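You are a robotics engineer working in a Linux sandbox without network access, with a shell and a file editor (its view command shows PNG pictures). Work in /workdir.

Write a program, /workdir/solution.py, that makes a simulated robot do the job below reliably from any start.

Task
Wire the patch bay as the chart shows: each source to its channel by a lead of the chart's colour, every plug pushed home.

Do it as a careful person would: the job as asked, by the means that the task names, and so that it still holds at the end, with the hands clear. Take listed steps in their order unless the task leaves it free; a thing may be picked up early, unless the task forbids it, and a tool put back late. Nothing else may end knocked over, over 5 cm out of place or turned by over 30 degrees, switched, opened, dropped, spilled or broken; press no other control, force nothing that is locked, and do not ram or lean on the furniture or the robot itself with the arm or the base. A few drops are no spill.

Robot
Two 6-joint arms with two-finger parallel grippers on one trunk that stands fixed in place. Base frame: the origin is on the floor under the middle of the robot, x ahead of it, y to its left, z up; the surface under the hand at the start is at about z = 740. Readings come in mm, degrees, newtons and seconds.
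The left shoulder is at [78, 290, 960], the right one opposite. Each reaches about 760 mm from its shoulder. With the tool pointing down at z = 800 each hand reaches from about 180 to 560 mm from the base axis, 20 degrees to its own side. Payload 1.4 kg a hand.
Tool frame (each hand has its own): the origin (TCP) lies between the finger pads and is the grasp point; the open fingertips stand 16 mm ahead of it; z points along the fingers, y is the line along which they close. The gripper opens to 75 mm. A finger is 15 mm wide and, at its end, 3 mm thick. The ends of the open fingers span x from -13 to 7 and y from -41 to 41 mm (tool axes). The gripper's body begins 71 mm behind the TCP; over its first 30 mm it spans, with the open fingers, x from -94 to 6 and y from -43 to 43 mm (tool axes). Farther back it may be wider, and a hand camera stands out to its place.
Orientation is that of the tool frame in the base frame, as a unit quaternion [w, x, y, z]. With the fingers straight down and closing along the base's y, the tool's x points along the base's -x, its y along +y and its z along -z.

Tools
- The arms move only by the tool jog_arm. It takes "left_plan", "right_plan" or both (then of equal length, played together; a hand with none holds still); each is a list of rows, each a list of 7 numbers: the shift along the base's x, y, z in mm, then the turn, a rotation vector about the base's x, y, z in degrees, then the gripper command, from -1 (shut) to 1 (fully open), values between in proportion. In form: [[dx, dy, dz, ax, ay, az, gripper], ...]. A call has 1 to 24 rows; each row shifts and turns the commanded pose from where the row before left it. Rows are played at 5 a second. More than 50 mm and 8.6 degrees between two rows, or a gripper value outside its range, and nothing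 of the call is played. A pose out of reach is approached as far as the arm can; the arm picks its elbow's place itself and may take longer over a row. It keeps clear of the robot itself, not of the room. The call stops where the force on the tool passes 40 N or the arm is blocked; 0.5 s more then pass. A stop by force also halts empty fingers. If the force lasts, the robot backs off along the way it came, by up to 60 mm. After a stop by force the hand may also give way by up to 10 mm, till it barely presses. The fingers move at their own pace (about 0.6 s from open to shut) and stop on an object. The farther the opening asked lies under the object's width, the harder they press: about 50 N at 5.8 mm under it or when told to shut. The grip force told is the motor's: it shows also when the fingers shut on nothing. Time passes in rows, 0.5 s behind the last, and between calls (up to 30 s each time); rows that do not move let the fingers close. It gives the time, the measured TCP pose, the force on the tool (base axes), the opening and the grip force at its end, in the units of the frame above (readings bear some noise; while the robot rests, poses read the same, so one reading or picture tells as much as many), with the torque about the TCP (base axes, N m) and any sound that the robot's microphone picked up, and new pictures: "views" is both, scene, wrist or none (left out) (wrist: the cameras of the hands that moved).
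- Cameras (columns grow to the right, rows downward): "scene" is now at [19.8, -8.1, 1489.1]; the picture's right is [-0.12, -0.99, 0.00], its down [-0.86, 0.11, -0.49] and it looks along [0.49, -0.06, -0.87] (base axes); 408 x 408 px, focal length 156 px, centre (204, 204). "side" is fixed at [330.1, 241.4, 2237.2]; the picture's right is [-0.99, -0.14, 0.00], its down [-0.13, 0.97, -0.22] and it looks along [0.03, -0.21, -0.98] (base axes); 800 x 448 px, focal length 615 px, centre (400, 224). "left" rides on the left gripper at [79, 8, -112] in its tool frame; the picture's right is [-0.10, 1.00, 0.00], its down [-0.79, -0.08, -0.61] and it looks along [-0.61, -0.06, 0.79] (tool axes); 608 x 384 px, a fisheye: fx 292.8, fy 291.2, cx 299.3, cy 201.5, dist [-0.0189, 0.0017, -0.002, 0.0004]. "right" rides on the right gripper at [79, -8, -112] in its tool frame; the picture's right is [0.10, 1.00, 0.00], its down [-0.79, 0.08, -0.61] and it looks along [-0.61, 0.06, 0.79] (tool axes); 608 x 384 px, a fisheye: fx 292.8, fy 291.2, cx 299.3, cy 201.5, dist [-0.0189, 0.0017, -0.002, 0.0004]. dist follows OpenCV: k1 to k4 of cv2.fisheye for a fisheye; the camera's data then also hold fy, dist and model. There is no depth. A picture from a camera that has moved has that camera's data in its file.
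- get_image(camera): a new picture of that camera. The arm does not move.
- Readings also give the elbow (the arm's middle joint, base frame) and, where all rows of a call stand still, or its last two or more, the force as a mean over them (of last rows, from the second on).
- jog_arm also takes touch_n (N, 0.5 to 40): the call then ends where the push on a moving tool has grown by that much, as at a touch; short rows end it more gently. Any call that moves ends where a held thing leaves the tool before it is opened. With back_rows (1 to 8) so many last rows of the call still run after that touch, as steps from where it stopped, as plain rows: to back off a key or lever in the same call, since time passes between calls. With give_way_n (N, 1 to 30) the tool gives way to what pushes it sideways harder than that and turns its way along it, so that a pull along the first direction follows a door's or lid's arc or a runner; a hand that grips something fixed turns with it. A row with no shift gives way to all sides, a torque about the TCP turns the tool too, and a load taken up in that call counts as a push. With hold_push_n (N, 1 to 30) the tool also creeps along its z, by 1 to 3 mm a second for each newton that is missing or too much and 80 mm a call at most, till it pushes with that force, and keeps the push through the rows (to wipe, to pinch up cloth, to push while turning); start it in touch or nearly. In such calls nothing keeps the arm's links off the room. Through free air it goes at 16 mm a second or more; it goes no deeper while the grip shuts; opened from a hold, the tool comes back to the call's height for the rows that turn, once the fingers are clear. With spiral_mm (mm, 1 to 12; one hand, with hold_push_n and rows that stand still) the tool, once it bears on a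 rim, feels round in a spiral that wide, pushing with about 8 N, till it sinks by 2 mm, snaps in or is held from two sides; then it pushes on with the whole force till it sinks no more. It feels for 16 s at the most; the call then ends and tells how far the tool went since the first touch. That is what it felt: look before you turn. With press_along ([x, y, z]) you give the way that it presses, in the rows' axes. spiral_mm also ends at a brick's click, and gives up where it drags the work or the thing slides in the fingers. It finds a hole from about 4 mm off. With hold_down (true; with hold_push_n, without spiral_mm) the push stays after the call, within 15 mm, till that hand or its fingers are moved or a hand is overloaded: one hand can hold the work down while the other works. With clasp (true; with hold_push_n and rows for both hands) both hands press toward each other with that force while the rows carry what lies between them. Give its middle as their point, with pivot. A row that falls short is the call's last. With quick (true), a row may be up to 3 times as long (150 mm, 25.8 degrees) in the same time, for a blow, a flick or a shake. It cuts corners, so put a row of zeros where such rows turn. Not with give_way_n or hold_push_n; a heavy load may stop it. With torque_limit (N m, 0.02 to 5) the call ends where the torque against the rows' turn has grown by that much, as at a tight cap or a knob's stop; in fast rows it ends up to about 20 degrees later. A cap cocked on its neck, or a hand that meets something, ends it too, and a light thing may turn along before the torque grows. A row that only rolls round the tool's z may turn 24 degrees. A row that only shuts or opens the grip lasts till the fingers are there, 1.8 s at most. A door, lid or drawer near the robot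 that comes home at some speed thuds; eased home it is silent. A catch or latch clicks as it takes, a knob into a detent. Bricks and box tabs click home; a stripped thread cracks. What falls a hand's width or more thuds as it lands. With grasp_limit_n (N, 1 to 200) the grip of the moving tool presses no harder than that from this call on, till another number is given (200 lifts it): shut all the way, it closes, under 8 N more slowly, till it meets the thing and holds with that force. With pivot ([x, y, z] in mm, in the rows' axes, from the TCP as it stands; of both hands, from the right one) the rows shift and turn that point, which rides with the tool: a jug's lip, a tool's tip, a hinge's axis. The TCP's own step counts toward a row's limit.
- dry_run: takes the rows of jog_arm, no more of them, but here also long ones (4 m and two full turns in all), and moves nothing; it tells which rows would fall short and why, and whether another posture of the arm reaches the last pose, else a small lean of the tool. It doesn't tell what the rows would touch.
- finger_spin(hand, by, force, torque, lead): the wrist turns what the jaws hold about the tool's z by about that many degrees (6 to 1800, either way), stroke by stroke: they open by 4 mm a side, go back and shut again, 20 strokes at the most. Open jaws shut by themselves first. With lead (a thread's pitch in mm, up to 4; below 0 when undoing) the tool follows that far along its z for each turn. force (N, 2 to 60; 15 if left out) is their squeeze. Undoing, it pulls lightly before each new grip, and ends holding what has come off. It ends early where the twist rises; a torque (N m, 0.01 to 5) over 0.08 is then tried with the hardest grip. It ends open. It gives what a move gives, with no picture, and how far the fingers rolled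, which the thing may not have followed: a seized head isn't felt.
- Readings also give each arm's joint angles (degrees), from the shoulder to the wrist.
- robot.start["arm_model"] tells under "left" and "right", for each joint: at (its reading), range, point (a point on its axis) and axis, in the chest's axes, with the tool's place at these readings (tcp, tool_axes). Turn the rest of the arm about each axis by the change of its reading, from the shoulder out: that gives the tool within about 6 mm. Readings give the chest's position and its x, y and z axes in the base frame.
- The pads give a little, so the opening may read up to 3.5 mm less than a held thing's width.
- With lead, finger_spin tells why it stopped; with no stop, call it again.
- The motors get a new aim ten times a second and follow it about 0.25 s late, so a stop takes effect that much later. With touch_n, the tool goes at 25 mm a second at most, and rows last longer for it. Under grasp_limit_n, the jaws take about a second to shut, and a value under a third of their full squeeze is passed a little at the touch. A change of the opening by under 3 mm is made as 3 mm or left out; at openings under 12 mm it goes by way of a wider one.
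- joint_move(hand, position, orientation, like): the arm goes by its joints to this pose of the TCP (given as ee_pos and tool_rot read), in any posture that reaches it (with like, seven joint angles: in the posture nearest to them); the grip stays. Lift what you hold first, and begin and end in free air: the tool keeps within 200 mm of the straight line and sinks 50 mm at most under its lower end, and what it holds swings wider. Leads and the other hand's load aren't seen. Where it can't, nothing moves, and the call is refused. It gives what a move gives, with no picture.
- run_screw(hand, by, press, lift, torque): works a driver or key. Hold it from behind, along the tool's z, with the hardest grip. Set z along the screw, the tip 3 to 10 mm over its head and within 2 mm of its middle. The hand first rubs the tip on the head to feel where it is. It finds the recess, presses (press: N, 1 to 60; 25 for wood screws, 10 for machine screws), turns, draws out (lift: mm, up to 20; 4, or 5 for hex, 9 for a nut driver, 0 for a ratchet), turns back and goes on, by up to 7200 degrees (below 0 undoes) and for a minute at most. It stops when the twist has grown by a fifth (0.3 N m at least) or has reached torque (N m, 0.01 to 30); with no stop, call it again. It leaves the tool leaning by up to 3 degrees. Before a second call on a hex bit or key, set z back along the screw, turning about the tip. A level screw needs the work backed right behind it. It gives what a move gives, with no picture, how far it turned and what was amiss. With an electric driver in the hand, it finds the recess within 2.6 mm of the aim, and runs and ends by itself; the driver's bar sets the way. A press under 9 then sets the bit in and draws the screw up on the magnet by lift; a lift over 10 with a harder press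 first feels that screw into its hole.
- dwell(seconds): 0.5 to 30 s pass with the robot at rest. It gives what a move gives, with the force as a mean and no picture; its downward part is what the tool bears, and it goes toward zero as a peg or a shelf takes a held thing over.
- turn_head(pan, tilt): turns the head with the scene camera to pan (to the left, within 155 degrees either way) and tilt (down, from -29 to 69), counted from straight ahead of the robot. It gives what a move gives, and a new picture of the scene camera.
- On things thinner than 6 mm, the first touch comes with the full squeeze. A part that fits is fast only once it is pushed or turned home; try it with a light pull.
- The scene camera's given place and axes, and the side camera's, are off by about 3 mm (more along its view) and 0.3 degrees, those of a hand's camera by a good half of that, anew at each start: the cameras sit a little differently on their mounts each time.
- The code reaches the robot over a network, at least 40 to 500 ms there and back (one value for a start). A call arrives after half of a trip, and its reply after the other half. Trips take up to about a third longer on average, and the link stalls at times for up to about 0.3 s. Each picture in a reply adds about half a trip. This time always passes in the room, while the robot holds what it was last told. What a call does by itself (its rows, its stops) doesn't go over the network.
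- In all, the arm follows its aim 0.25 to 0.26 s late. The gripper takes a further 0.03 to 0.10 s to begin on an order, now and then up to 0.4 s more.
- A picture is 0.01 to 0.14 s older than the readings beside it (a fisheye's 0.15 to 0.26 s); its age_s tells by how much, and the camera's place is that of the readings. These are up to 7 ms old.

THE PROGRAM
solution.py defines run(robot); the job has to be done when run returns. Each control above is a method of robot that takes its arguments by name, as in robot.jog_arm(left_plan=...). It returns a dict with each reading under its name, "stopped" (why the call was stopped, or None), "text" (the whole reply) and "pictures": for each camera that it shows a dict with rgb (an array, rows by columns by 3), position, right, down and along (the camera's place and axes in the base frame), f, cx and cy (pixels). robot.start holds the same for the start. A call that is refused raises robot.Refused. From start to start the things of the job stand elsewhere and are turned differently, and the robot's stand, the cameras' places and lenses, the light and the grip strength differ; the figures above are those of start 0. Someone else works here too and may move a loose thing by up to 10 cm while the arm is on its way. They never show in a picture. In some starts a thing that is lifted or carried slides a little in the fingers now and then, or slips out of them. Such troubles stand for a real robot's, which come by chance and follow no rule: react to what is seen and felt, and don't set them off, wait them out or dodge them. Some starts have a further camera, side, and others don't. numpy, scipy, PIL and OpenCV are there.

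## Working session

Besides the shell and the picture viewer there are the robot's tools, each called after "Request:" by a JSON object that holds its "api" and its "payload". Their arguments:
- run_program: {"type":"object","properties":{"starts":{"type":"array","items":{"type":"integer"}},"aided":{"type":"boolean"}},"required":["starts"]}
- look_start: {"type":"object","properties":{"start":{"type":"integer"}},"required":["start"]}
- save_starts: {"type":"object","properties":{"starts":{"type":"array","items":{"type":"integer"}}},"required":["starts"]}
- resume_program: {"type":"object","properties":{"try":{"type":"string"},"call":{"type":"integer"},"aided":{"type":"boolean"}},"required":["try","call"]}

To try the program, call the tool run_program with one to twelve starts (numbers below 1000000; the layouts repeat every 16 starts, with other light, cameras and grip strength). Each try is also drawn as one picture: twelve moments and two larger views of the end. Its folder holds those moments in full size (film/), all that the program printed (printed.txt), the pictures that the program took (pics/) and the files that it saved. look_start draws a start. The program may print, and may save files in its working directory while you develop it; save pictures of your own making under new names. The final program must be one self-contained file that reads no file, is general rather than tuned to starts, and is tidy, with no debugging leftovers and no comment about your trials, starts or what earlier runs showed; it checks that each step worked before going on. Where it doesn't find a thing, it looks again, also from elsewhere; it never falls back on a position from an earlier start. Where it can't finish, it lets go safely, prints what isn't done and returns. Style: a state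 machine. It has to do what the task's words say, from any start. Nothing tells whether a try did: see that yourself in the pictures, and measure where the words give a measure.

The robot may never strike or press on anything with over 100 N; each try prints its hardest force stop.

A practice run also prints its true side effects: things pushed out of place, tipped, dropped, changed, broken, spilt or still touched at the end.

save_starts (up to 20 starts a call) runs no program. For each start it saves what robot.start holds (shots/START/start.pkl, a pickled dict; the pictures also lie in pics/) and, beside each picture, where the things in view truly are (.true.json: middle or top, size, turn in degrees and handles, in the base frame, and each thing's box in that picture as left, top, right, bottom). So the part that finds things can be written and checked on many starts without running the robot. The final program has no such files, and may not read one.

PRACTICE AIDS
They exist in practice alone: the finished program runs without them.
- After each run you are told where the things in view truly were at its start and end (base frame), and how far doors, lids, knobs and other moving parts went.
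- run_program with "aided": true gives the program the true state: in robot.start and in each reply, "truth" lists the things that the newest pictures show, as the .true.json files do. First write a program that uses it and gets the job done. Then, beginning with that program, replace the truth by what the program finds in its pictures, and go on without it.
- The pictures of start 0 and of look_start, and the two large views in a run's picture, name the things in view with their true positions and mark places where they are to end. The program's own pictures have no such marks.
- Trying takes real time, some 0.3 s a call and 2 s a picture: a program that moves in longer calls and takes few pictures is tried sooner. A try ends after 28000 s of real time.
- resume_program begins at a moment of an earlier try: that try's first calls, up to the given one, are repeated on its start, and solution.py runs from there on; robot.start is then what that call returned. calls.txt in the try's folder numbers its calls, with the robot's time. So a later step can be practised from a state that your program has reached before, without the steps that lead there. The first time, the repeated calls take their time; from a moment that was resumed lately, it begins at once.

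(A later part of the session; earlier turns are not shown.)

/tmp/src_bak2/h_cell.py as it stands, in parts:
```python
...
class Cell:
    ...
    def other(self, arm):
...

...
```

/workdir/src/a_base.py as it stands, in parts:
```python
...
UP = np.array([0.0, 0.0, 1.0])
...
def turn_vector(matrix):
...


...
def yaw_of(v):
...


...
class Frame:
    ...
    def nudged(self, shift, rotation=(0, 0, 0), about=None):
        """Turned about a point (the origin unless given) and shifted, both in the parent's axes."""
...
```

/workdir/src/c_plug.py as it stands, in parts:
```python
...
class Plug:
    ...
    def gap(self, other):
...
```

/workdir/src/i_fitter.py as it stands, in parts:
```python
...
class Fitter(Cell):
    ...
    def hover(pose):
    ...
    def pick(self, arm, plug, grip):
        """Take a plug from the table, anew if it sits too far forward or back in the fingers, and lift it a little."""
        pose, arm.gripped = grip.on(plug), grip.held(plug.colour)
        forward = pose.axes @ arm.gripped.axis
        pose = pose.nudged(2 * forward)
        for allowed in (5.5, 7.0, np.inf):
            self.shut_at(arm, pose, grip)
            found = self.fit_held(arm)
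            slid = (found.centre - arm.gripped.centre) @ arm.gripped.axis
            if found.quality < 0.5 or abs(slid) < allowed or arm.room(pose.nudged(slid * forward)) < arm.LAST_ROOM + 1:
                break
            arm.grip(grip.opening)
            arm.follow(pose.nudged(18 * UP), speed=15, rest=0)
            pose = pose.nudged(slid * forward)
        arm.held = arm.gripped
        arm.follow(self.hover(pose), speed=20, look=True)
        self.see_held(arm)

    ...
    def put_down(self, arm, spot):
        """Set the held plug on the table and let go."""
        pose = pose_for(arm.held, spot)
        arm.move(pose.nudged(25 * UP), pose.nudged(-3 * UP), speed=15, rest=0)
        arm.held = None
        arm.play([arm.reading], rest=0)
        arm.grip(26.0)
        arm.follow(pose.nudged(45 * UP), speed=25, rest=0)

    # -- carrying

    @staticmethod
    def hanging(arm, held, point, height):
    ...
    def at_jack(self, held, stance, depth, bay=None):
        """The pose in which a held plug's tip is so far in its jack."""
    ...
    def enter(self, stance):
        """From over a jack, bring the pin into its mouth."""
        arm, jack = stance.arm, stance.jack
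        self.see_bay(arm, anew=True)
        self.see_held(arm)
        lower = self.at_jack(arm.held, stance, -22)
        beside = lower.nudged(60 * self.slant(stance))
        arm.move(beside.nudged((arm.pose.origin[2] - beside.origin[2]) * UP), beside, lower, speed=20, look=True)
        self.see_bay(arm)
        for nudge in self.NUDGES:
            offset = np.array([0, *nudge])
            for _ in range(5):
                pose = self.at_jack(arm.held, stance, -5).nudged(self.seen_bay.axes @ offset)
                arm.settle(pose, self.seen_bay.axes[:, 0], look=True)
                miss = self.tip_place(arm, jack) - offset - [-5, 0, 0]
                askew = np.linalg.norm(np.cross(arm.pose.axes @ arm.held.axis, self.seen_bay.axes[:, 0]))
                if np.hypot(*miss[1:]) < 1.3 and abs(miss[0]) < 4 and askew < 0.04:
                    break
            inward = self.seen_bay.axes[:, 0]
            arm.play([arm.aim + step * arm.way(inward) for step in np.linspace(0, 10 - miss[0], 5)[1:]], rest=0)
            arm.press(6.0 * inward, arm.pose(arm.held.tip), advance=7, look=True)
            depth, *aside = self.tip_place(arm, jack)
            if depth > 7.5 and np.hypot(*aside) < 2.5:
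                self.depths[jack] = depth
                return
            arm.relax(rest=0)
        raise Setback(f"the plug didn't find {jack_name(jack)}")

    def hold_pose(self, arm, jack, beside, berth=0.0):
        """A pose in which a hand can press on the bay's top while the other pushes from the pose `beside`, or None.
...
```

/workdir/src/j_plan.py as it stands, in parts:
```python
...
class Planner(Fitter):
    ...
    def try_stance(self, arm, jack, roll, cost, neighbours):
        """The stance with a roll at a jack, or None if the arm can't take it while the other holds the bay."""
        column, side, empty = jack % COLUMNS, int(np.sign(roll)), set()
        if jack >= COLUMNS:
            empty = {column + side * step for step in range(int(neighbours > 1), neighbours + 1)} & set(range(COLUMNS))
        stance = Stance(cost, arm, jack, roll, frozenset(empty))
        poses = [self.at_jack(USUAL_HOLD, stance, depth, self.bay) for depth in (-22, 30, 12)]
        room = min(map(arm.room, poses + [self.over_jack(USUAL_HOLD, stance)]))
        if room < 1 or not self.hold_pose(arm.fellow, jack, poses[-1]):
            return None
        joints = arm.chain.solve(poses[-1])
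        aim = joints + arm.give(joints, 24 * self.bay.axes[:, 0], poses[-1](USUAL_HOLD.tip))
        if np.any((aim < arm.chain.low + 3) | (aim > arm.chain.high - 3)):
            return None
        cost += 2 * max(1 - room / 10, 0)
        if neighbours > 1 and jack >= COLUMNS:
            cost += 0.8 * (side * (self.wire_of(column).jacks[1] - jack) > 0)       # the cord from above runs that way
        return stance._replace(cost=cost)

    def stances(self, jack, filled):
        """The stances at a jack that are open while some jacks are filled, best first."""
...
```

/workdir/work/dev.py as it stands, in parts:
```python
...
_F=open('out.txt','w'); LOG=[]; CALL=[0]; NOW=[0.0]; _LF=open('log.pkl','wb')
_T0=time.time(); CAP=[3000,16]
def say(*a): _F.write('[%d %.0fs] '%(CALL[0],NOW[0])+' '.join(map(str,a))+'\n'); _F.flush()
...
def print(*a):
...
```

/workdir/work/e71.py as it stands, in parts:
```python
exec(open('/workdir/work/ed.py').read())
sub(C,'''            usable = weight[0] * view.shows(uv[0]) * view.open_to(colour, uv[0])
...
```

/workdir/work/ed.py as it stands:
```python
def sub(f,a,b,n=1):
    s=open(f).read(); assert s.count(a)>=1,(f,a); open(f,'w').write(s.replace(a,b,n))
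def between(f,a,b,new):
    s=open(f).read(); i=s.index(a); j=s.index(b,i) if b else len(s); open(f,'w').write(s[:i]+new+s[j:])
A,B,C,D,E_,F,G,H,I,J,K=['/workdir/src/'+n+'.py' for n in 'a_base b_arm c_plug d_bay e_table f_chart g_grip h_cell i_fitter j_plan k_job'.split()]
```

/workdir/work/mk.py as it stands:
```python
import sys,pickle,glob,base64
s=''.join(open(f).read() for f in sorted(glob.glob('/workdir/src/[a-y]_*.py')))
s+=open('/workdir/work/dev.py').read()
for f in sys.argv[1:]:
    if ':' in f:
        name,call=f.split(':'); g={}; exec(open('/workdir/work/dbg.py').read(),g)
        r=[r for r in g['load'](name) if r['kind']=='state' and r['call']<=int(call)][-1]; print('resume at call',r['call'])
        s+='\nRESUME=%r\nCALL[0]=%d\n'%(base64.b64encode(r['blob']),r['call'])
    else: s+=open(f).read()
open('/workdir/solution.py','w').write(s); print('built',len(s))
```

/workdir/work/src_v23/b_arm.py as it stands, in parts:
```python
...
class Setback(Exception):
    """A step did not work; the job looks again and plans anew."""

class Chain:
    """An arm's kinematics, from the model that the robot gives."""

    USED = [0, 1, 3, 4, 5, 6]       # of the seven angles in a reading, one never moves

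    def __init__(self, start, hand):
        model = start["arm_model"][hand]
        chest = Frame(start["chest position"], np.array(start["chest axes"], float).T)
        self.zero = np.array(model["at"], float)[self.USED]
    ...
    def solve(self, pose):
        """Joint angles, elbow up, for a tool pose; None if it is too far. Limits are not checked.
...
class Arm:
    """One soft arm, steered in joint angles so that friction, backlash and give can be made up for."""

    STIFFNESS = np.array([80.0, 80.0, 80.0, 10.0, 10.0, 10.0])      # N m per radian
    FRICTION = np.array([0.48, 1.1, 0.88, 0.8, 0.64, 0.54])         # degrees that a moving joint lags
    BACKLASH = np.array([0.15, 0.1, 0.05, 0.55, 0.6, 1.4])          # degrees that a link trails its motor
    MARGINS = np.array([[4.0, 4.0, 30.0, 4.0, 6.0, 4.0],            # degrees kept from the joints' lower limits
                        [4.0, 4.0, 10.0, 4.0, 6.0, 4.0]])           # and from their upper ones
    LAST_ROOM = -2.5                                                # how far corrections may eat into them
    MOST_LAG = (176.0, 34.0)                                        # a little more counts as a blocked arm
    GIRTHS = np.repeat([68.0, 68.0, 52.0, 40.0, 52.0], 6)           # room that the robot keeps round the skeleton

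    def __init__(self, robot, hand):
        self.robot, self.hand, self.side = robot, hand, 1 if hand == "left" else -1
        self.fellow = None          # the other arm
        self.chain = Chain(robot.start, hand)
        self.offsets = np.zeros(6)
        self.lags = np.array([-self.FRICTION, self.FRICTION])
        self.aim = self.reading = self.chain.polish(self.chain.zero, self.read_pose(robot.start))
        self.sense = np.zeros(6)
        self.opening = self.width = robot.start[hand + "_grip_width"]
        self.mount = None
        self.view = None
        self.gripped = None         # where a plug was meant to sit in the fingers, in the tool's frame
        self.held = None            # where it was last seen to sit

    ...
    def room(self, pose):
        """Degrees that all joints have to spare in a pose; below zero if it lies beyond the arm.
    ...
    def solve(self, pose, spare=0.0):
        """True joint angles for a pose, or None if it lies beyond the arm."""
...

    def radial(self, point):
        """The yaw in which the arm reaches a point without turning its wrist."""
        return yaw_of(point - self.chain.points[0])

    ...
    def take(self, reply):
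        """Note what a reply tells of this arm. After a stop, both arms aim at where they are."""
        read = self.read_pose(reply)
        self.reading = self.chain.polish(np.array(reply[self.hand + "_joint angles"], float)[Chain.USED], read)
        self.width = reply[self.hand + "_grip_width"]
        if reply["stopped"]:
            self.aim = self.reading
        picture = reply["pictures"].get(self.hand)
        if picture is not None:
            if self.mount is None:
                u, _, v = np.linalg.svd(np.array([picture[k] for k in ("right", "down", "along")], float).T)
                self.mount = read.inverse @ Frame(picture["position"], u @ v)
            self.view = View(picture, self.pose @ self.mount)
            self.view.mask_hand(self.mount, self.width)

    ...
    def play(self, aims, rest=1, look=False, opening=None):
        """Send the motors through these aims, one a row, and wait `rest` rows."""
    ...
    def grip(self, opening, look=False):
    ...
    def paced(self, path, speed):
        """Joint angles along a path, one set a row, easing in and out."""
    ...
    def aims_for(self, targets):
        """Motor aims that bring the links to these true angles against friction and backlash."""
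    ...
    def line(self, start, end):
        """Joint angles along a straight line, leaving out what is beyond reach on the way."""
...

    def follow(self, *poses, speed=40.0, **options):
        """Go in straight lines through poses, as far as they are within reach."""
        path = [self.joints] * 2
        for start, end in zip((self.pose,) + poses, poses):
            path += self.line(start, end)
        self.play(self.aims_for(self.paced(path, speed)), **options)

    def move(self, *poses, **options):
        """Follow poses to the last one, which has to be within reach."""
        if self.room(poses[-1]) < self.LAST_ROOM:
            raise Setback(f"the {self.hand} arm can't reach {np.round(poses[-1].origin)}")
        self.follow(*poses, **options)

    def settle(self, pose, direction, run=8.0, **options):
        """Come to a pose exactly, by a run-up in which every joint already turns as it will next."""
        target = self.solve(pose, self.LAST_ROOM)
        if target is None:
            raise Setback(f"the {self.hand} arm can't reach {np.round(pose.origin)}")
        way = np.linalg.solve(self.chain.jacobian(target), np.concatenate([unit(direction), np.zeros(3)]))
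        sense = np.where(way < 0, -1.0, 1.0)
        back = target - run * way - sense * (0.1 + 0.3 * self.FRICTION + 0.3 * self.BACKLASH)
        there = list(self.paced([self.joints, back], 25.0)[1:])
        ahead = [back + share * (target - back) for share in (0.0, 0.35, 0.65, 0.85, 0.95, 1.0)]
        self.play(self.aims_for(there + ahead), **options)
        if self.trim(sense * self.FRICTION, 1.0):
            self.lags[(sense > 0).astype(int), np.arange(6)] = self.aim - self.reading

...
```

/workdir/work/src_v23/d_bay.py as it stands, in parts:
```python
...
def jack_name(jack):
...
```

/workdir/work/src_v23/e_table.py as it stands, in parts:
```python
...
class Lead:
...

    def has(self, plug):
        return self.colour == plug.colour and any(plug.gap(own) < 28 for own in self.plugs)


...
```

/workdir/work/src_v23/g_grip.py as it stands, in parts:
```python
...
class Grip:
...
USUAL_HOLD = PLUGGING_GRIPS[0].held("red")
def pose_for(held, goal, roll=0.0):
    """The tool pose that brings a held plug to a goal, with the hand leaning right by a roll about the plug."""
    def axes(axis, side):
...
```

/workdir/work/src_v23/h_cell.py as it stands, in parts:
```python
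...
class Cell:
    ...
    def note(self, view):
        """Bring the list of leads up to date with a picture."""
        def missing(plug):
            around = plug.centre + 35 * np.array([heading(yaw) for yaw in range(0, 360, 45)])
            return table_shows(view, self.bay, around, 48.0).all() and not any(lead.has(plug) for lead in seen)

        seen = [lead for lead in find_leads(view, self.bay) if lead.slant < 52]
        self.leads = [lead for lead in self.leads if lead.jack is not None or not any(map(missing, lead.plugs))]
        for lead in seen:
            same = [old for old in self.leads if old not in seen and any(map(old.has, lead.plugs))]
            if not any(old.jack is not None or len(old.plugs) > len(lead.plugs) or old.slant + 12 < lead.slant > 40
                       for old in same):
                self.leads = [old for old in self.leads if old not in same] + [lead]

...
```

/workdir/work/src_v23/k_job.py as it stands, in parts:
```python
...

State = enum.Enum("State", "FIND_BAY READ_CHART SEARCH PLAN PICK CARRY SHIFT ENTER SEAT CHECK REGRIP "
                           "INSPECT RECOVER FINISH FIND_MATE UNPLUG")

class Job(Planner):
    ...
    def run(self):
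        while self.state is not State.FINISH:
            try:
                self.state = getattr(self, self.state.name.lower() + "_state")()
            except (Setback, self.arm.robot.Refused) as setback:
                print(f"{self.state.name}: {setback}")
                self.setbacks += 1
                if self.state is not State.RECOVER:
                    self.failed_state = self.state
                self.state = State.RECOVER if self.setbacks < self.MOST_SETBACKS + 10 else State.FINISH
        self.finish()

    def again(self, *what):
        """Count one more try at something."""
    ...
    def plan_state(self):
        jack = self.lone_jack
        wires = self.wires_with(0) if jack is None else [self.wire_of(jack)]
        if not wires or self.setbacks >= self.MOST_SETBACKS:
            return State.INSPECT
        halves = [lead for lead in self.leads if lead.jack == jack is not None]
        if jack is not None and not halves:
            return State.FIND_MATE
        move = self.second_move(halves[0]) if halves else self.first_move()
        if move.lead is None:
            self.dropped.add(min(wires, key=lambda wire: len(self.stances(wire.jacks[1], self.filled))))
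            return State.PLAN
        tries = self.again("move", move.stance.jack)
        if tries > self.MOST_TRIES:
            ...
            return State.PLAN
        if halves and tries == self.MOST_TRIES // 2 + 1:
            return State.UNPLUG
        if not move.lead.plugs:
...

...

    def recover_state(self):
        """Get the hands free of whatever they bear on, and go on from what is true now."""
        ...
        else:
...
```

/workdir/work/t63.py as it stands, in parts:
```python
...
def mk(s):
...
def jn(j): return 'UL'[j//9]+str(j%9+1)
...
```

```bash
cd /workdir && cat > work/e72.py <<'E'
exec(open('/workdir/work/ed.py').read())
sub(B,'''class Chain:''','''class Snag(Setback):
    """A hand has caught a cord that holds it back."""


class Chain:''')
sub(B,'''        self.sense = np.zeros(6)
''','''        self.sense = np.zeros(6)
        self.force = 0.0
        self.trail = []             # the aims since the fingers were down among the cords, while one may hang on them
''')
sub(B,'''    def radial(self, point):''','''    def nearest(self, pose):
        """True joint angles that come as close to a pose as the arm can."""
        def miss(joints):
            tool = self.chain.pose(joints)
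            return np.concatenate([tool.origin - pose.origin, 2 * turn_vector(tool.axes @ pose.axes.T)])

        low, high = [self.chain.low, self.chain.high] + self.offsets + [[1], [-1]] * (self.MARGINS + self.LAST_ROOM)
        return least_squares(miss, self.joints, bounds=(np.minimum(low, self.joints - 0.1), np.maximum(high, self.joints + 0.1))).x

    @property
    def strained(self):
        """Whether something pulls on the hand; the soft wrist tells of a sideways pull sooner than the force does."""
        return self.force > 12.5 or self.force > 6 and abs(self.aim - self.reading)[4] > 5.5

    def radial(self, point):''')
sub(B,'''        self.width = reply[self.hand + "_grip_width"]
        if reply''','''        self.width = reply[self.hand + "_grip_width"]
        self.force = np.linalg.norm(reply[self.hand + "_wrist_force"])
        if reply''')
between(B,'''    def follow(self, *poses''','''    def move(self''','''    def feel_way(self, aims, **options):
        """Play aims; if the hand is then held back, take it back along its trail."""
        self.play(aims, **options)
        self.trail += aims
        if self.strained:
            self.play([])
        if self.strained:
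            trail, self.trail = self.trail, self.trail[:1]
            self.play(trail[::-1])
            raise Snag(f"the {self.hand} hand has caught a cord")
        if gap(self.chain.pose(self.trail[0]), self.chain.pose(self.aim))[0] > self.CORD_REACH:
            self.trail = []

    def follow(self, *poses, speed=40.0, **options):
        """Go in straight lines through poses, as far as they are within reach; in short steps while a cord may catch."""
        path = [self.joints] * 2
        for start, end in zip((self.pose,) + poses, poses):
            path += self.line(start, end)
        if self.room(poses[-1]) <= self.LAST_ROOM:
            path.append(self.nearest(poses[-1]))
        aims = self.aims_for(self.paced(path, speed))
        while self.trail:
            places = np.array([self.chain.pose(aim).origin for aim in [self.aim] + aims])
            count = max(np.sum(np.cumsum(np.linalg.norm(np.diff(places, axis=0), axis=1)) < 62), 1)
            if count >= len(aims) - 1:
                return self.feel_way(aims, **options)
            self.feel_way(aims[:count], rest=0)
            aims = aims[count:]
        self.play(aims, **options)

''')
sub(B,'''    MOST_LAG =''','''    CORD_REACH = 220.0                                              # a caught cord is taut before a hand has gone so far
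    MOST_LAG =''')
sub(B,'''        target = self.solve(pose, self.LAST_ROOM)
        if target is None:''','''        target, self.trail = self.solve(pose, self.LAST_ROOM), []
        if target is None:''')

# fitter
sub(I,'''        arm.held = arm.gripped
        arm.follow(self.hover(pose)''','''        arm.held, arm.trail = arm.gripped, [arm.reading]
        arm.follow(self.hover(pose)''')
sub(I,'''        pose = pose_for(arm.held, spot)
        arm.move(pose.nudged(25 * UP), pose.nudged(-3 * UP), speed=15, rest=0)
        arm.held = None
''','''        pose, arm.trail = pose_for(arm.held, spot), []
        arm.move(pose.nudged(25 * UP), pose.nudged(-3 * UP), speed=15, rest=0)
        arm.held, arm.trail = None, [arm.reading]
''')
sub(I,'''        for nudge in self.NUDGES:
            offset = np.array([0, *nudge])
            for _ in range(5):
                pose = self.at_jack(arm.held, stance, -5).nudged(self.seen_bay.axes @ offset)
''','''        bias = np.zeros(3)          # by how much the arm keeps missing
        for nudge in self.NUDGES:
            offset = np.array([0, *nudge])
            for attempt in range(5):
                pose = self.at_jack(arm.held, stance, -5).nudged(self.seen_bay.axes @ (offset - bias))
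''')
sub(I,'''askew < 0.04:
                    break
''','''askew < 0.04:
                    break
                if attempt:
                    bias = np.clip(bias + [0.3, 0.6, 0.6] * miss, -4, 4)
''')
sub(I,'''        arm.held = None
        arm.grip(21.0)
        arm.follow(*(arm.pose.nudged(way) for way in (14 * slant + 5 * back, 45 * slant + 20 * back,
                                                      50 * slant + 25 * (back + UP))), speed=20, look=True)
''','''        arm.held = None
        arm.grip(21.0)
        start = arm.pose
        arm.follow(*map(start.nudged, (14 * slant + 5 * back, 45 * slant + 20 * back, 50 * slant + 25 * (back + UP))),
                   speed=20, look=True)
        if gap(start, arm.pose)[0] < 30:
            raise Setback(f"the {arm.hand} hand didn't get clear of {jack_name(stance.jack)}")
''')

# duplicates
sub(E_,'''    def has(self, plug):
        return self.colour == plug.colour and any(plug.gap(own) < 28 for own in self.plugs)''','''    def has(self, plug, reach=28.0):
        return self.colour == plug.colour and any(plug.gap(own) < reach for own in self.plugs)

    def matches(self, other):
        """Whether two sightings are of one lead; what was seen aslant is placed less surely."""
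        return any(self.has(plug, 58.0 if max(self.slant, other.slant) > 40 else 28.0) for plug in other.plugs)''')
sub(H,'''if old not in seen and any(map(old.has, lead.plugs))]''','''if old not in seen and old.matches(lead)]''')

# job
sub(K,'''State = enum.Enum("State", "FIND_BAY READ_CHART SEARCH PLAN PICK CARRY SHIFT ENTER SEAT CHECK REGRIP "
                           "INSPECT RECOVER FINISH FIND_MATE UNPLUG")''','''State = enum.Enum("State", "FIND_BAY READ_CHART SEARCH PLAN PICK CARRY SHIFT ENTER SEAT CHECK REGRIP "
                           "INSPECT RECOVER FINISH FIND_MATE UNPLUG UNHOOK")''')
sub(K,'''                if self.state is not State.RECOVER:
                    self.failed_state = self.state
                self.state = State.RECOVER if self.setbacks < self.MOST_SETBACKS + 10 else State.FINISH
''','''                if self.state not in (State.RECOVER, State.UNHOOK):
                    self.failed_state = self.state
                self.state = State.UNHOOK if isinstance(setback, Snag) else State.RECOVER
                if self.setbacks >= self.MOST_SETBACKS + 10:
                    self.state = State.FINISH
''')
sub(K,'''        if halves and tries == self.MOST_TRIES // 2 + 1:''','''        if halves and tries > self.MOST_TRIES // 2 and not self.counts["unplug", jack]:''')
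sub(K,'''    def recover_state(self):''','''    def unhook_state(self):
        """A hand that caught a cord is back down where it did so: let go, and slide the fingers out from under it."""
        arm = next(arm for arm in self.arms if arm.trail)
        self.counts["move", self.stance.jack] += 2
        arm.held = None
        arm.grip(30.0)
        swerve = (0, 25, -25)[self.again("unhook") % 3 - 1]
        arm.follow(arm.pose.nudged(arm.pose.axes @ [0, swerve, -80]), speed=15)
        return State.RECOVER

    def recover_state(self):''')
sub(K,'''                self.depths[jack] = depth
                for stance in self.stances(jack, self.filled)[:1]:
''','''                if depth < self.HOME_DEPTH - 1.5:
                    self.depths[jack] = depth
                for stance in self.stances(jack, self.filled)[:1]:
''')

# stances
sub(J,'''        if room < 1 or not self.hold_pose(arm.fellow, jack, poses[-1]):
            return None
''','''        stretch = [arm.room(self.at_jack(USUAL_HOLD, stance, depth, self.bay)) < arm.LAST_ROOM for depth in (42, 56)]
        if room < 1 or stretch[0] or not self.hold_pose(arm.fellow, jack, poses[-1]):
            return None
''')
sub(J,'''        cost += 2 * max(1 - room / 10, 0)
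        if neighbours''','''        cost += 2 * max(1 - room / 10, 0) + 1.5 * stretch[1]        # a sagging arm has to reach further than it is told
        if neighbours''')
E
python3 work/e72.py && cat > work/t69.py <<'E'
exec(open('/workdir/work/t63.py').read().split("if __name__")[0])
for s in map(int,sys.argv[1:]):
    c=mk(s); print('layout',s,c.bay.origin[:2].round(),round(yaw_of(c.bay.axes[:,0])))
    for j in range(18):
        st=c.stances(j,())
        print('  ',jn(j),' '.join('%s%+d:%.1f'%(x.arm.hand[0],x.roll,x.cost)+'(%d)'%x.arm.room(c.at_jack(USUAL_HOLD,x,45,c.bay)) for x in st))
E
timeout 300 python3 work/t69.py 1 4
```

```text
layout 1 [455. -95.] -2
   U1 l+0:0.0(46) l+22:0.4(39) l-22:0.4(35) r+47:1.2(47) l+47:1.2(20) l-47:1.2(26)
   U2 r+0:0.0(49) l+0:0.0(52) r+22:0.4(52) l+22:0.4(37) l-22:0.4(40) r+47:1.2(39) l-47:1.2(29)
   U3 r+0:0.0(51) l+0:0.0(52) r+22:0.4(46) r-22:0.4(36) l+22:0.4(36) l-22:0.4(47) r+47:1.2(32) l-47:1.2(34)
   U4 r+0:0.0(51) l+0:0.0(50) r+22:0.4(38) r-22:0.4(37) l+22:0.4(29) l-22:0.4(51) l-47:1.2(41) r+47:1.2(27)
   U5 r+0:0.0(45) l+0:0.0(43) r+22:0.4(32) r-22:0.4(39) l-22:0.4(51) l-47:1.2(48) r-47:1.2(21) r+47:1.8(23)
   U6 r+0:0.0(38) l+0:0.0(25) r+22:0.4(28) r-22:0.4(41) l-22:0.4(50) r-47:1.2(21) l-47:1.2(50) r+47:2.2(20)
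   U7 r+0:0.0(32) r-22:0.4(41) l-22:0.4(41) r+22:0.4(25) r-47:1.2(22) l-47:1.2(50) r+47:2.3(20)
   U8 r+0:0.0(28) r-22:0.4(35) l-22:0.4(22) r+22:0.7(23) r-47:1.2(24) l-47:1.2(49) r+47:2.0(21)
   U9 r+0:0.0(25) r-22:0.4(29) r+22:0.6(24) r-47:1.2(27) r+47:1.2(24)
   L1 l+0:0.0(44) l+22:0.4(39) l-22:0.4(33) l-47:1.2(26) l+47:2.0(20)
   L2 r+0:0.0(49) l+0:0.0(52) r+22:0.4(52) l+22:0.4(37) l-22:0.4(39) l-47:1.2(30) r+47:2.0(36)
   L3 r+0:0.0(51) l+0:0.0(52) r+22:0.4(45) r-22:0.4(36) l+22:0.4(36) l-22:0.4(46) r+47:1.2(32) l-47:2.0(35)
   L4 r+0:0.0(51) l+0:0.0(50) r+22:0.4(37) r-22:0.4(37) l+22:0.4(32) l-22:0.4(51) l-47:1.2(40) r+47:2.0(28)
   L5 r+0:0.0(43) l+0:0.0(45) r+22:0.4(31) r-22:0.4(39) l-22:0.4(51) r+47:1.8(24) l-47:2.0(45) r-47:2.0(21)
   L6 r+0:0.0(36) l+0:0.0(28) r+22:0.4(26) r-22:0.4(41) l-22:0.4(50) r-47:1.2(21) l-47:1.2(50) r+47:2.8(21)
   L7 r+0:0.0(30) r-22:0.4(40) l-22:0.4(43) r+22:0.8(23) r-47:2.0(22) l-47:2.0(50) r+47:2.2(20) l+0:2.5(-4)
   L8 r+0:0.0(26) r-22:0.4(33) l-22:0.4(24) r+22:1.1(22) r-47:1.2(24) l-47:1.2(49) r+47:2.7(21)
   L9 r+0:0.3(24) r-22:0.4(28) r+22:1.0(22) r+47:1.2(24) r-47:2.0(27)
layout 4 [ 488. -137.] 0
   U1 l+0:0.0(58) l+22:0.4(40) l-22:0.4(48) r+47:1.2(44) l-47:1.2(37)
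   U2 r+0:0.0(55) l+0:0.0(55) r+22:0.4(53) l+22:0.4(37) l-22:0.4(55) r+47:1.2(41) l-47:1.2(42)
   U3 r+0:0.0(58) l+0:0.0(48) r+22:0.4(46) r-22:0.4(40) l+22:0.4(16) l-22:0.4(63) r+47:1.2(36) l-47:1.2(45)
   U4 r+0:0.0(52) l+0:0.0(33) r+22:0.4(41) r-22:0.4(42) l-22:0.4(58) r+47:1.2(32) r-47:1.2(23) l-47:1.2(49)
   U5 r+0:0.0(46) l+0:0.0(10) r+22:0.4(37) r-22:0.4(45) l-22:0.4(46) r+47:1.2(30) r-47:1.2(24) l-47:1.2(52)
   U6 r+0:0.0(41) r+22:0.4(34) r-22:0.4(47) l-22:0.4(30) r+47:1.2(30) r-47:1.2(25) l-47:1.2(50)
   U7 r+0:0.0(37) r+22:0.4(33) r-22:0.4(43) l-22:0.4(5) r+47:1.2(32) r-47:1.2(28) l-47:1.2(43)
   U8 r+0:0.0(35) r+22:0.4(34) r-22:0.4(38) r+47:1.2(35) r-47:1.2(31) l-47:1.2(26)
   U9 r+0:0.0(35) r+22:0.4(37) r-22:0.4(35) r+47:1.2(33) r-47:1.2(36)
   L1 l+0:0.0(58) l+22:0.4(40) l-22:0.4(47) l-47:1.2(33) r+47:2.0(38)
   L2 r+0:0.0(55) l+0:0.0(55) r+22:0.4(52) l+22:0.4(39) l-22:0.4(54) l-47:1.2(35) r+47:2.0(35)
   L3 r+0:0.0(58) l+0:0.0(50) r+22:0.4(45) r-22:0.4(40) l+22:0.4(19) l-22:0.4(62) r+47:1.2(33) l-47:2.0(39)
   L4 r+0:0.0(51) l+0:0.0(35) r+22:0.4(40) r-22:0.4(42) l-22:0.4(60) r-47:1.2(23) l-47:1.2(43) r+47:2.0(32)
   L5 r+0:0.0(44) l+0:0.0(13) r+22:0.4(36) r-22:0.4(45) l-22:0.4(47) r+47:1.2(31) r-47:2.0(24) l-47:2.0(48)
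   L6 r+0:0.0(39) r+22:0.4(33) r-22:0.4(47) l-22:0.4(32) r-47:1.2(25) l-47:1.2(50) r+47:2.0(31)
   L7 r+0:0.0(36) r+22:0.4(32) r-22:0.4(41) l-22:0.4(8) r+47:1.2(32) r-47:2.0(28) l-47:2.0(43)
   L8 r+0:0.0(34) r+22:0.4(33) r-22:0.4(37) r-47:1.2(31) l-47:1.2(25) r+47:2.0(35)
   L9 r+0:0.0(33) r+22:0.4(35) r-22:0.4(34) r+47:1.2(33) r-47:2.0(36)
```

```bash
cd /workdir && cat > work/e73.py <<'E'
exec(open('/workdir/work/ed.py').read())
sub(J,'''        stretch = [arm.room(self.at_jack(USUAL_HOLD, stance, depth, self.bay)) < arm.LAST_ROOM for depth in (42, 56)]
        if room < 1 or stretch[0] or not''','''        spare = arm.room(self.at_jack(USUAL_HOLD, stance, 45, self.bay))        # a sagging arm has further to reach
        if min(room, spare) < 1 or not''')
sub(J,'''        cost += 2 * max(1 - room / 10, 0) + 1.5 * stretch[1]        # a sagging arm has to reach further than it is told
''','''        cost += 2 * max(1 - room / 10, 0) + 3 * max(1 - spare / 18, 0)
''')
E
python3 work/e73.py && (timeout 560 python3 work/t63.py 0 1 2 3 4 5 6 7 > work/o1.txt & timeout 560 python3 work/t63.py 8 9 10 11 12 13 14 15 > work/o2.txt; wait); cat work/o1.txt work/o2.txt | cut -c1-520
```

```text
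0 14s total 24.3 |(-107,89)U4r>-78 L6l |(-65,290)L5l>147 U7r |(-172,-208)L4r+47>166 U2r |(94,-289)L8r>-279 U6r |(-154,277)L3l>235 U5r |(154,-326)U3r>210 L1l |(8,324)L2l-47>279 U1l |(-54,-296)[0,-30]L7r+47>-235 U9r SHIFTy(170,297)l->(-115,300)@3 |(-115,300)U8r>-279 L9r+47
1 15s total 36.2 |(-67,-85)L8r>15 U6r |(-95,-245)[0,-40]L7r>59 U9r |(-66,336)U8l-22>15 LOOP55 L9r+47 |(-161,168)L6l-47>103 U4r |(209,291)[7,30]L5l>147 U7r |(58,-294)U5r>147 L3r |(-37,182)L4l-47>191 U2r |(134,-276)U3r>210 L1l SHIFTr(-154,-244)r->(-135,210)@3 |(-135,210)L2l-47>279 U1l
2 19s total 32.2 |(-92,50)L6r>78 U4r |(-187,174)L5l>147 U7r SHIFTr(154,-291)r->(-115,210)@4 |(-115,210)L4r-47>166 U2r |(-190,281)L3l>235 U5r |(-131,-186)[0,-30]U3r>210 L1l |(-11,307)L2l-47>279 U1l |(-84,-277)[0,-30]L7r+47>-235 U9r |(36,-330)L8r>-279 U6r SHIFTy(131,314)l->(-115,300)@3 |(-115,300)U8r>-279 L9r+47
3 13s total 23.7 |(-112,90)L6r>78 U4r |(-159,-152)L4r+47>-103 LOOP55 U2l |(-54,258)L5l>-122 U7l |(-138,268)L3l>235 U5r |(137,-312)U3r>210 L1l |(-53,-295)L7r+47>-235 U9r |(65,-284)L8r>-279 U6r |(19,294)L2l-47>279 U1l SHIFTy(185,285)l->(-115,300)@3 |(-115,300)L9r+47>-323 U8r
4 19s total 47.7 |(-99,-2)L3r>-59 U5r |(-21,342)L5l-47>147 LOOP52 LEAD15 U7r |(-99,172)L4l>166 U2r |(-178,277)U4l>191 LOOP46 L6r |(-171,-194)U3r>210 L1l SHIFTr(123,-315)r->(-134,240)@3 |(-134,240)L2l-47>279 U1l |(-116,-186)L7r+47>-235 U9r |(10,-298)L8r>-279 U6r SHIFTy(134,312)l->(-115,300)@3 |(-115,300)U8r>-279 L9r+47
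5 13s total 32.1 |(-152,-238)U1r+47>53 L2l |(-152,-37)U4r>-103 L6l |(128,-335)[-7,-40]L4r+47>-103 LOOP55 U2l |(-38,298)L5l>-122 U7l |(-111,-244)L7r+47>-235 U9r |(-135,259)L3l>235 LOOP39 U5r |(48,316)L1l-47>323 U3l |(26,-314)L8r>-279 U6r SHIFTy(260,300)l->(-114,269)@3 |(-114,269)L9r+47>-323 U8r
6 18s total 40.6 |(-10,304)U7l-47>59 L5r |(-77,115)L6r>78 U4r |(-76,248)L3l>235 U5r |(147,-313)[-7,-30]L4r-47>191 U2r |(-76,-163)[0,-30]U3r>235 L1l |(64,284)L2l-47>279 U1r+22 |(-21,-289)[0,-30]L7r+47>-235 U9r |(61,-331)[-7,-30]L8r>-279 U6r SHIFTy(201,305)l->(-115,360)@3 |(-115,360)U8r>-279 L9r+47
7 17s total 35.7 |(-122,67)L3r>-59 U5l |(-73,-214)L4r>-103 U2l |(-66,306)L5l-47>-122 U7l |(122,-318)L6r>-191 U4l |(-192,205)U6l>-166 L8l SHIFTr(173,-283)r->(-135,-210)@4 |(-135,-210)L1l>323 U3l |(43,-317)L7r+47>-235 U9r |(60,338)L2l-47>279 U1l SHIFTy(259,311)l->(-115,270)@3 |(-115,270)L9r+47>-323 U8r
8 14s total 33.3 |(-56,117)L6r>78 U4r |(-107,256)L5l>122 U7r |(-157,-174)L4r+47>166 LEAD12 OVER12 U2r |(-188,181)L3l>235 U5r |(-76,-332)[0,-30]L7r+47>-235 U9r |(134,-304)U3r>210 L1l |(19,-296)L8r>-279 U6r SHIFTy(141,313)l->(-115,360)@3 |(-115,360)U8r>-279 L9r+47 |(5,309)L2l-47>279 U1l
9 20s total 38.0 |(-38,-44)U4r>-78 L6r |(-138,258)[0,30]L5r>-122 U7r |(-61,162)L3l>235 U5r SHIFTr(-186,-185)r->(-135,210)@4 |(-135,210)L4l-47>191 U2r |(88,-343)U6r>-191 LEAD5 OVER3 L8r |(-13,-321)L7r+47>-235 LEAD2 OVER3 U9r |(178,-296)[-14,-30]U3r>235 L1l |(68,288)L2l-47>279 U1l SHIFTy(140,326)l->(-114,330)@3 |(-114,330)U8r>-279 LEAD3 OVER4 L9r+47
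10 16s total 37.1 |(-117,81)L6r>78 U4r |(-65,-155)L4r+47>-103 LOOP55 U2l |(-7,291)L5l>-122 U7r |(-103,251)L3l>235 U5r |(49,307)L1l>323 U3l |(-80,-284)L7r+47>-210 U9r |(20,-290)L8r>-279 U6r SHIFTr(134,-342)r->(-135,-240)@3 |(-135,-240)L2l-47>279 U1l SHIFTy(160,290)l->(-115,270)@3 |(-115,270)U8r>-279 L9r+47
11 15s total 33.8 |(-100,26)U4r>-78 L6r |(-86,174)U6l-22>103 LOOP55 L8r-22 |(103,330)L5l>147 U7r |(-108,-195)L4r-47>191 U2r |(-71,299)[7,30]L7r+47>-235 U9r |(38,-295)[0,-30]L9r+47>-298 U8r |(119,-307)[-7,-30]L3r>235 U5r SHIFTr(243,-289)r->(-115,-270)@3 |(-115,-270)U3r>235 L1l |(34,305)L2l-47>279 U1l
12 17s total 33.0 |(-107,35)U6r>-166 L8l |(52,-304)U8r>-279 L9r |(133,295)L7l>59 U9r |(-154,246)L6l-47>103 U4r |(-82,275)L5l>147 U7r |(125,-293)U5r>122 L3r SHIFTr(171,-302)r->(-115,180)@3 |(-115,180)L4l-47>191 U2r SHIFTr(-65,-308)r->(-115,-270)@3 |(-115,-270)L1l>323 U3l |(46,300)L2l-47>279 U1l
13 17s total 39.4 |(-129,-22)L3r>-59 U5l |(-136,172)L5l-47>147 LOOP52 U7r |(-65,-183)L4r>166 U2r |(149,-315)L6r>-191 U4l |(-142,286)U6l>-166 L8l |(39,295)L1l>323 U3l |(-10,-328)L7r+47>-235 U9r SHIFTy(160,344)l->(-114,269)@3 |(-114,269)L9r+47>-298 U8r SHIFTr(272,-296)r->(-114,-269)@3 |(-114,-269)L2l-47>279 U1l
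14 15s total 32.7 |(-84,-78)L8r>15 U6r |(-79,215)[7,30]L7r>59 U9r |(-146,211)L6l-47>103 U4r |(123,296)L5l>147 U7r |(70,-365)U5r>147 L3r |(-125,-225)[0,-30]L4r-47>191 U2r SHIFTr(168,-309)r->(-115,-390)@3 |(-115,-390)U3r>210 L1l |(-30,-349)[0,-40]U8r>-279 L9r+47 |(13,294)L2l-47>279 U1l
15 16s total 36.4 |(-85,56)U4r>-78 L6l |(70,358)L5l>147 LEAD23 U7r |(-86,183)L4l-47>191 U2r |(-177,304)L3l>235 U5r |(-169,-185)U3r>210 L1l |(-37,-238)L7r+47>-210 U9r |(59,-313)L8r>-279 U6r SHIFTy(-18,302)l->(-114,299)@3 |(-114,299)U8r>-279 L9r+47 SHIFTr(239,-293)r->(-115,269)@3 |(-115,269)L2l-47>279 U1l
```

```bash
cd /workdir && sed -i 's/CAP=\[3000,16\]/CAP=[4200,30]/' work/dev.py && python3 work/mk.py && python3 -m pyflakes solution.py 2>/dev/null | head; python3 -c "import ast;ast.parse(open('solution.py').read())"
```

```text
built 123460
```

Request:
{"api": "run_program", "payload": {"starts": [332,321]}}

```text
start 332: the program ran to its end; ended at 1888 s after 743 calls; force stops 0; side effects: none; picture: runs/023_start332/film.png
truly, at the start (base frame, mm): red patch lead middle [510.0, 365.0, 743.0]; red patch plug middle [539.0, 262.0, 747.0], turned 124.0 degrees; red patch plug middle [499.0, 259.0, 747.0], turned 141.0 degrees; red patch lead middle [393.0, -408.0, 743.0]; red patch plug middle [388.0, -301.0, 747.0], turned 150.0 degrees; red patch plug middle [349.0, -310.0, 747.0], turned 162.0 degrees; red patch lead middle [610.0, -446.0, 743.0]; red patch plug middle [623.0, -339.0, 747.0], turned 123.0 degrees; red patch plug middle [583.0, -342.0, 747.0], turned 149.0 degrees; blue patch lead middle [339.0, 335.0, 743.0]; blue patch plug middle [369.0, 232.0, 747.0], turned 18.0 degrees; blue patch plug middle [329.0, 228.0, 747.0], turned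 127.0 degrees; blue patch lead middle [516.0, -431.0, 743.0]; blue patch plug middle [541.0, -327.0, 747.0], turned 13.0 degrees; blue patch plug middle [501.0, -325.0, 747.0], turned 106.0 degrees; blue patch lead middle [366.0, -78.0, 743.0]
truly, at the end (base frame, mm): red patch lead middle [387.0, 76.0, 769.0]; red patch plug middle [490.0, 103.0, 810.0], turned 80.0 degrees; red patch plug middle [473.0, 16.0, 774.0], turned 79.0 degrees; red patch lead middle [394.0, 147.0, 782.0]; red patch plug middle [498.0, 146.0, 810.0], turned 78.0 degrees; red patch plug middle [490.0, 103.0, 774.0], turned 79.0 degrees; red patch lead middle [402.0, 103.0, 775.0]; red patch plug middle [481.0, 60.0, 810.0], turned 79.0 degrees; red patch plug middle [498.0, 146.0, 774.0], turned 77.0 degrees; blue patch lead middle [366.0, -6.0, 772.0]; blue patch plug middle [473.0, 16.0, 810.0], turned 82.0 degrees; blue patch plug middle [455.0, -70.0, 774.0], turned 79.0 degrees; blue patch lead middle [374.0, 30.0, 773.0]; blue patch plug middle [464.0, -27.0, 810.0], turned 76.0 degrees; blue patch plug middle [481.0, 59.0, 774.0], turned -100.0 degrees; blue patch lead middle [349.0, -90.0, 775.0]
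527 SEAT: the left arm: the arm would meet the other arm
743 The bay is wired as the chart shows.

start 321: the program ran to its end; ended at 2426 s after 945 calls; force stops 1, the hardest at 40 N; side effects: none; picture: runs/023_start321/film.png
truly, at the start (base frame, mm): red patch lead middle [426.0, 184.0, 743.0]; red patch plug middle [405.0, 87.0, 747.0], turned 150.0 degrees; red patch plug middle [366.0, 94.0, 747.0], turned -6.0 degrees; red patch lead middle [319.0, -396.0, 743.0]; red patch plug middle [284.0, -295.0, 747.0], turned 157.0 degrees; red patch plug middle [249.0, -315.0, 747.0], turned 135.0 degrees; red patch lead middle [571.0, -467.0, 743.0]; red patch plug middle [617.0, -370.0, 747.0], turned 112.0 degrees; red patch plug middle [578.0, -360.0, 747.0], turned 90.0 degrees; blue patch lead middle [303.0, 188.0, 743.0]; blue patch plug middle [282.0, 83.0, 747.0], turned -10.0 degrees; blue patch plug middle [245.0, 98.0, 747.0], turned 100.0 degrees; blue patch lead middle [503.0, -485.0, 743.0]; blue patch plug middle [499.0, -378.0, 747.0], turned 35.0 degrees; blue patch plug middle [460.0, -387.0, 747.0], turned 90.0 degrees; blue patch lead middle [395.0, -260.0, 743.0]
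truly, at the end (base frame, mm): red patch lead middle [370.0, 26.0, 767.0]; red patch plug middle [468.0, 48.0, 810.0], turned 89.0 degrees; red patch plug middle [457.0, -39.0, 774.0], turned 86.0 degrees; red patch lead middle [371.0, 86.0, 792.0]; red patch plug middle [468.0, 48.0, 774.0], turned 86.0 degrees; red patch plug middle [471.0, 92.0, 810.0], turned 72.0 degrees; red patch lead middle [370.0, 45.0, 780.0]; red patch plug middle [465.0, 4.0, 810.0], turned -92.0 degrees; red patch plug middle [471.0, 92.0, 774.0], turned -94.0 degrees; blue patch lead middle [356.0, -74.0, 777.0]; blue patch plug middle [461.0, -39.0, 810.0], turned 90.0 degrees; blue patch plug middle [453.0, -127.0, 774.0], turned 86.0 degrees; blue patch lead middle [423.0, -57.0, 802.0]; blue patch plug middle [458.0, -83.0, 810.0], turned 86.0 degrees; blue patch plug middle [465.0, 4.0, 774.0], turned -94.0 degrees; blue patch lead middle [354.0, -160.0, 771.0]
270 PICK: the yellow plug sits badly in the fingers
401 SEAT: the left arm: stopped in row 8 (left hand): the force on the tool passed its limit at 40 N (the readings are from after the stop); the commanded pose is now the measured one
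413 REGRIP: the blue plug doesn't show between the fingers
565 SEAT: the left arm: the arm would meet the other arm
570 RECOVER: the left arm: the arm would meet the other arm
945 Not done: the plug in channel 4 isn't home
```

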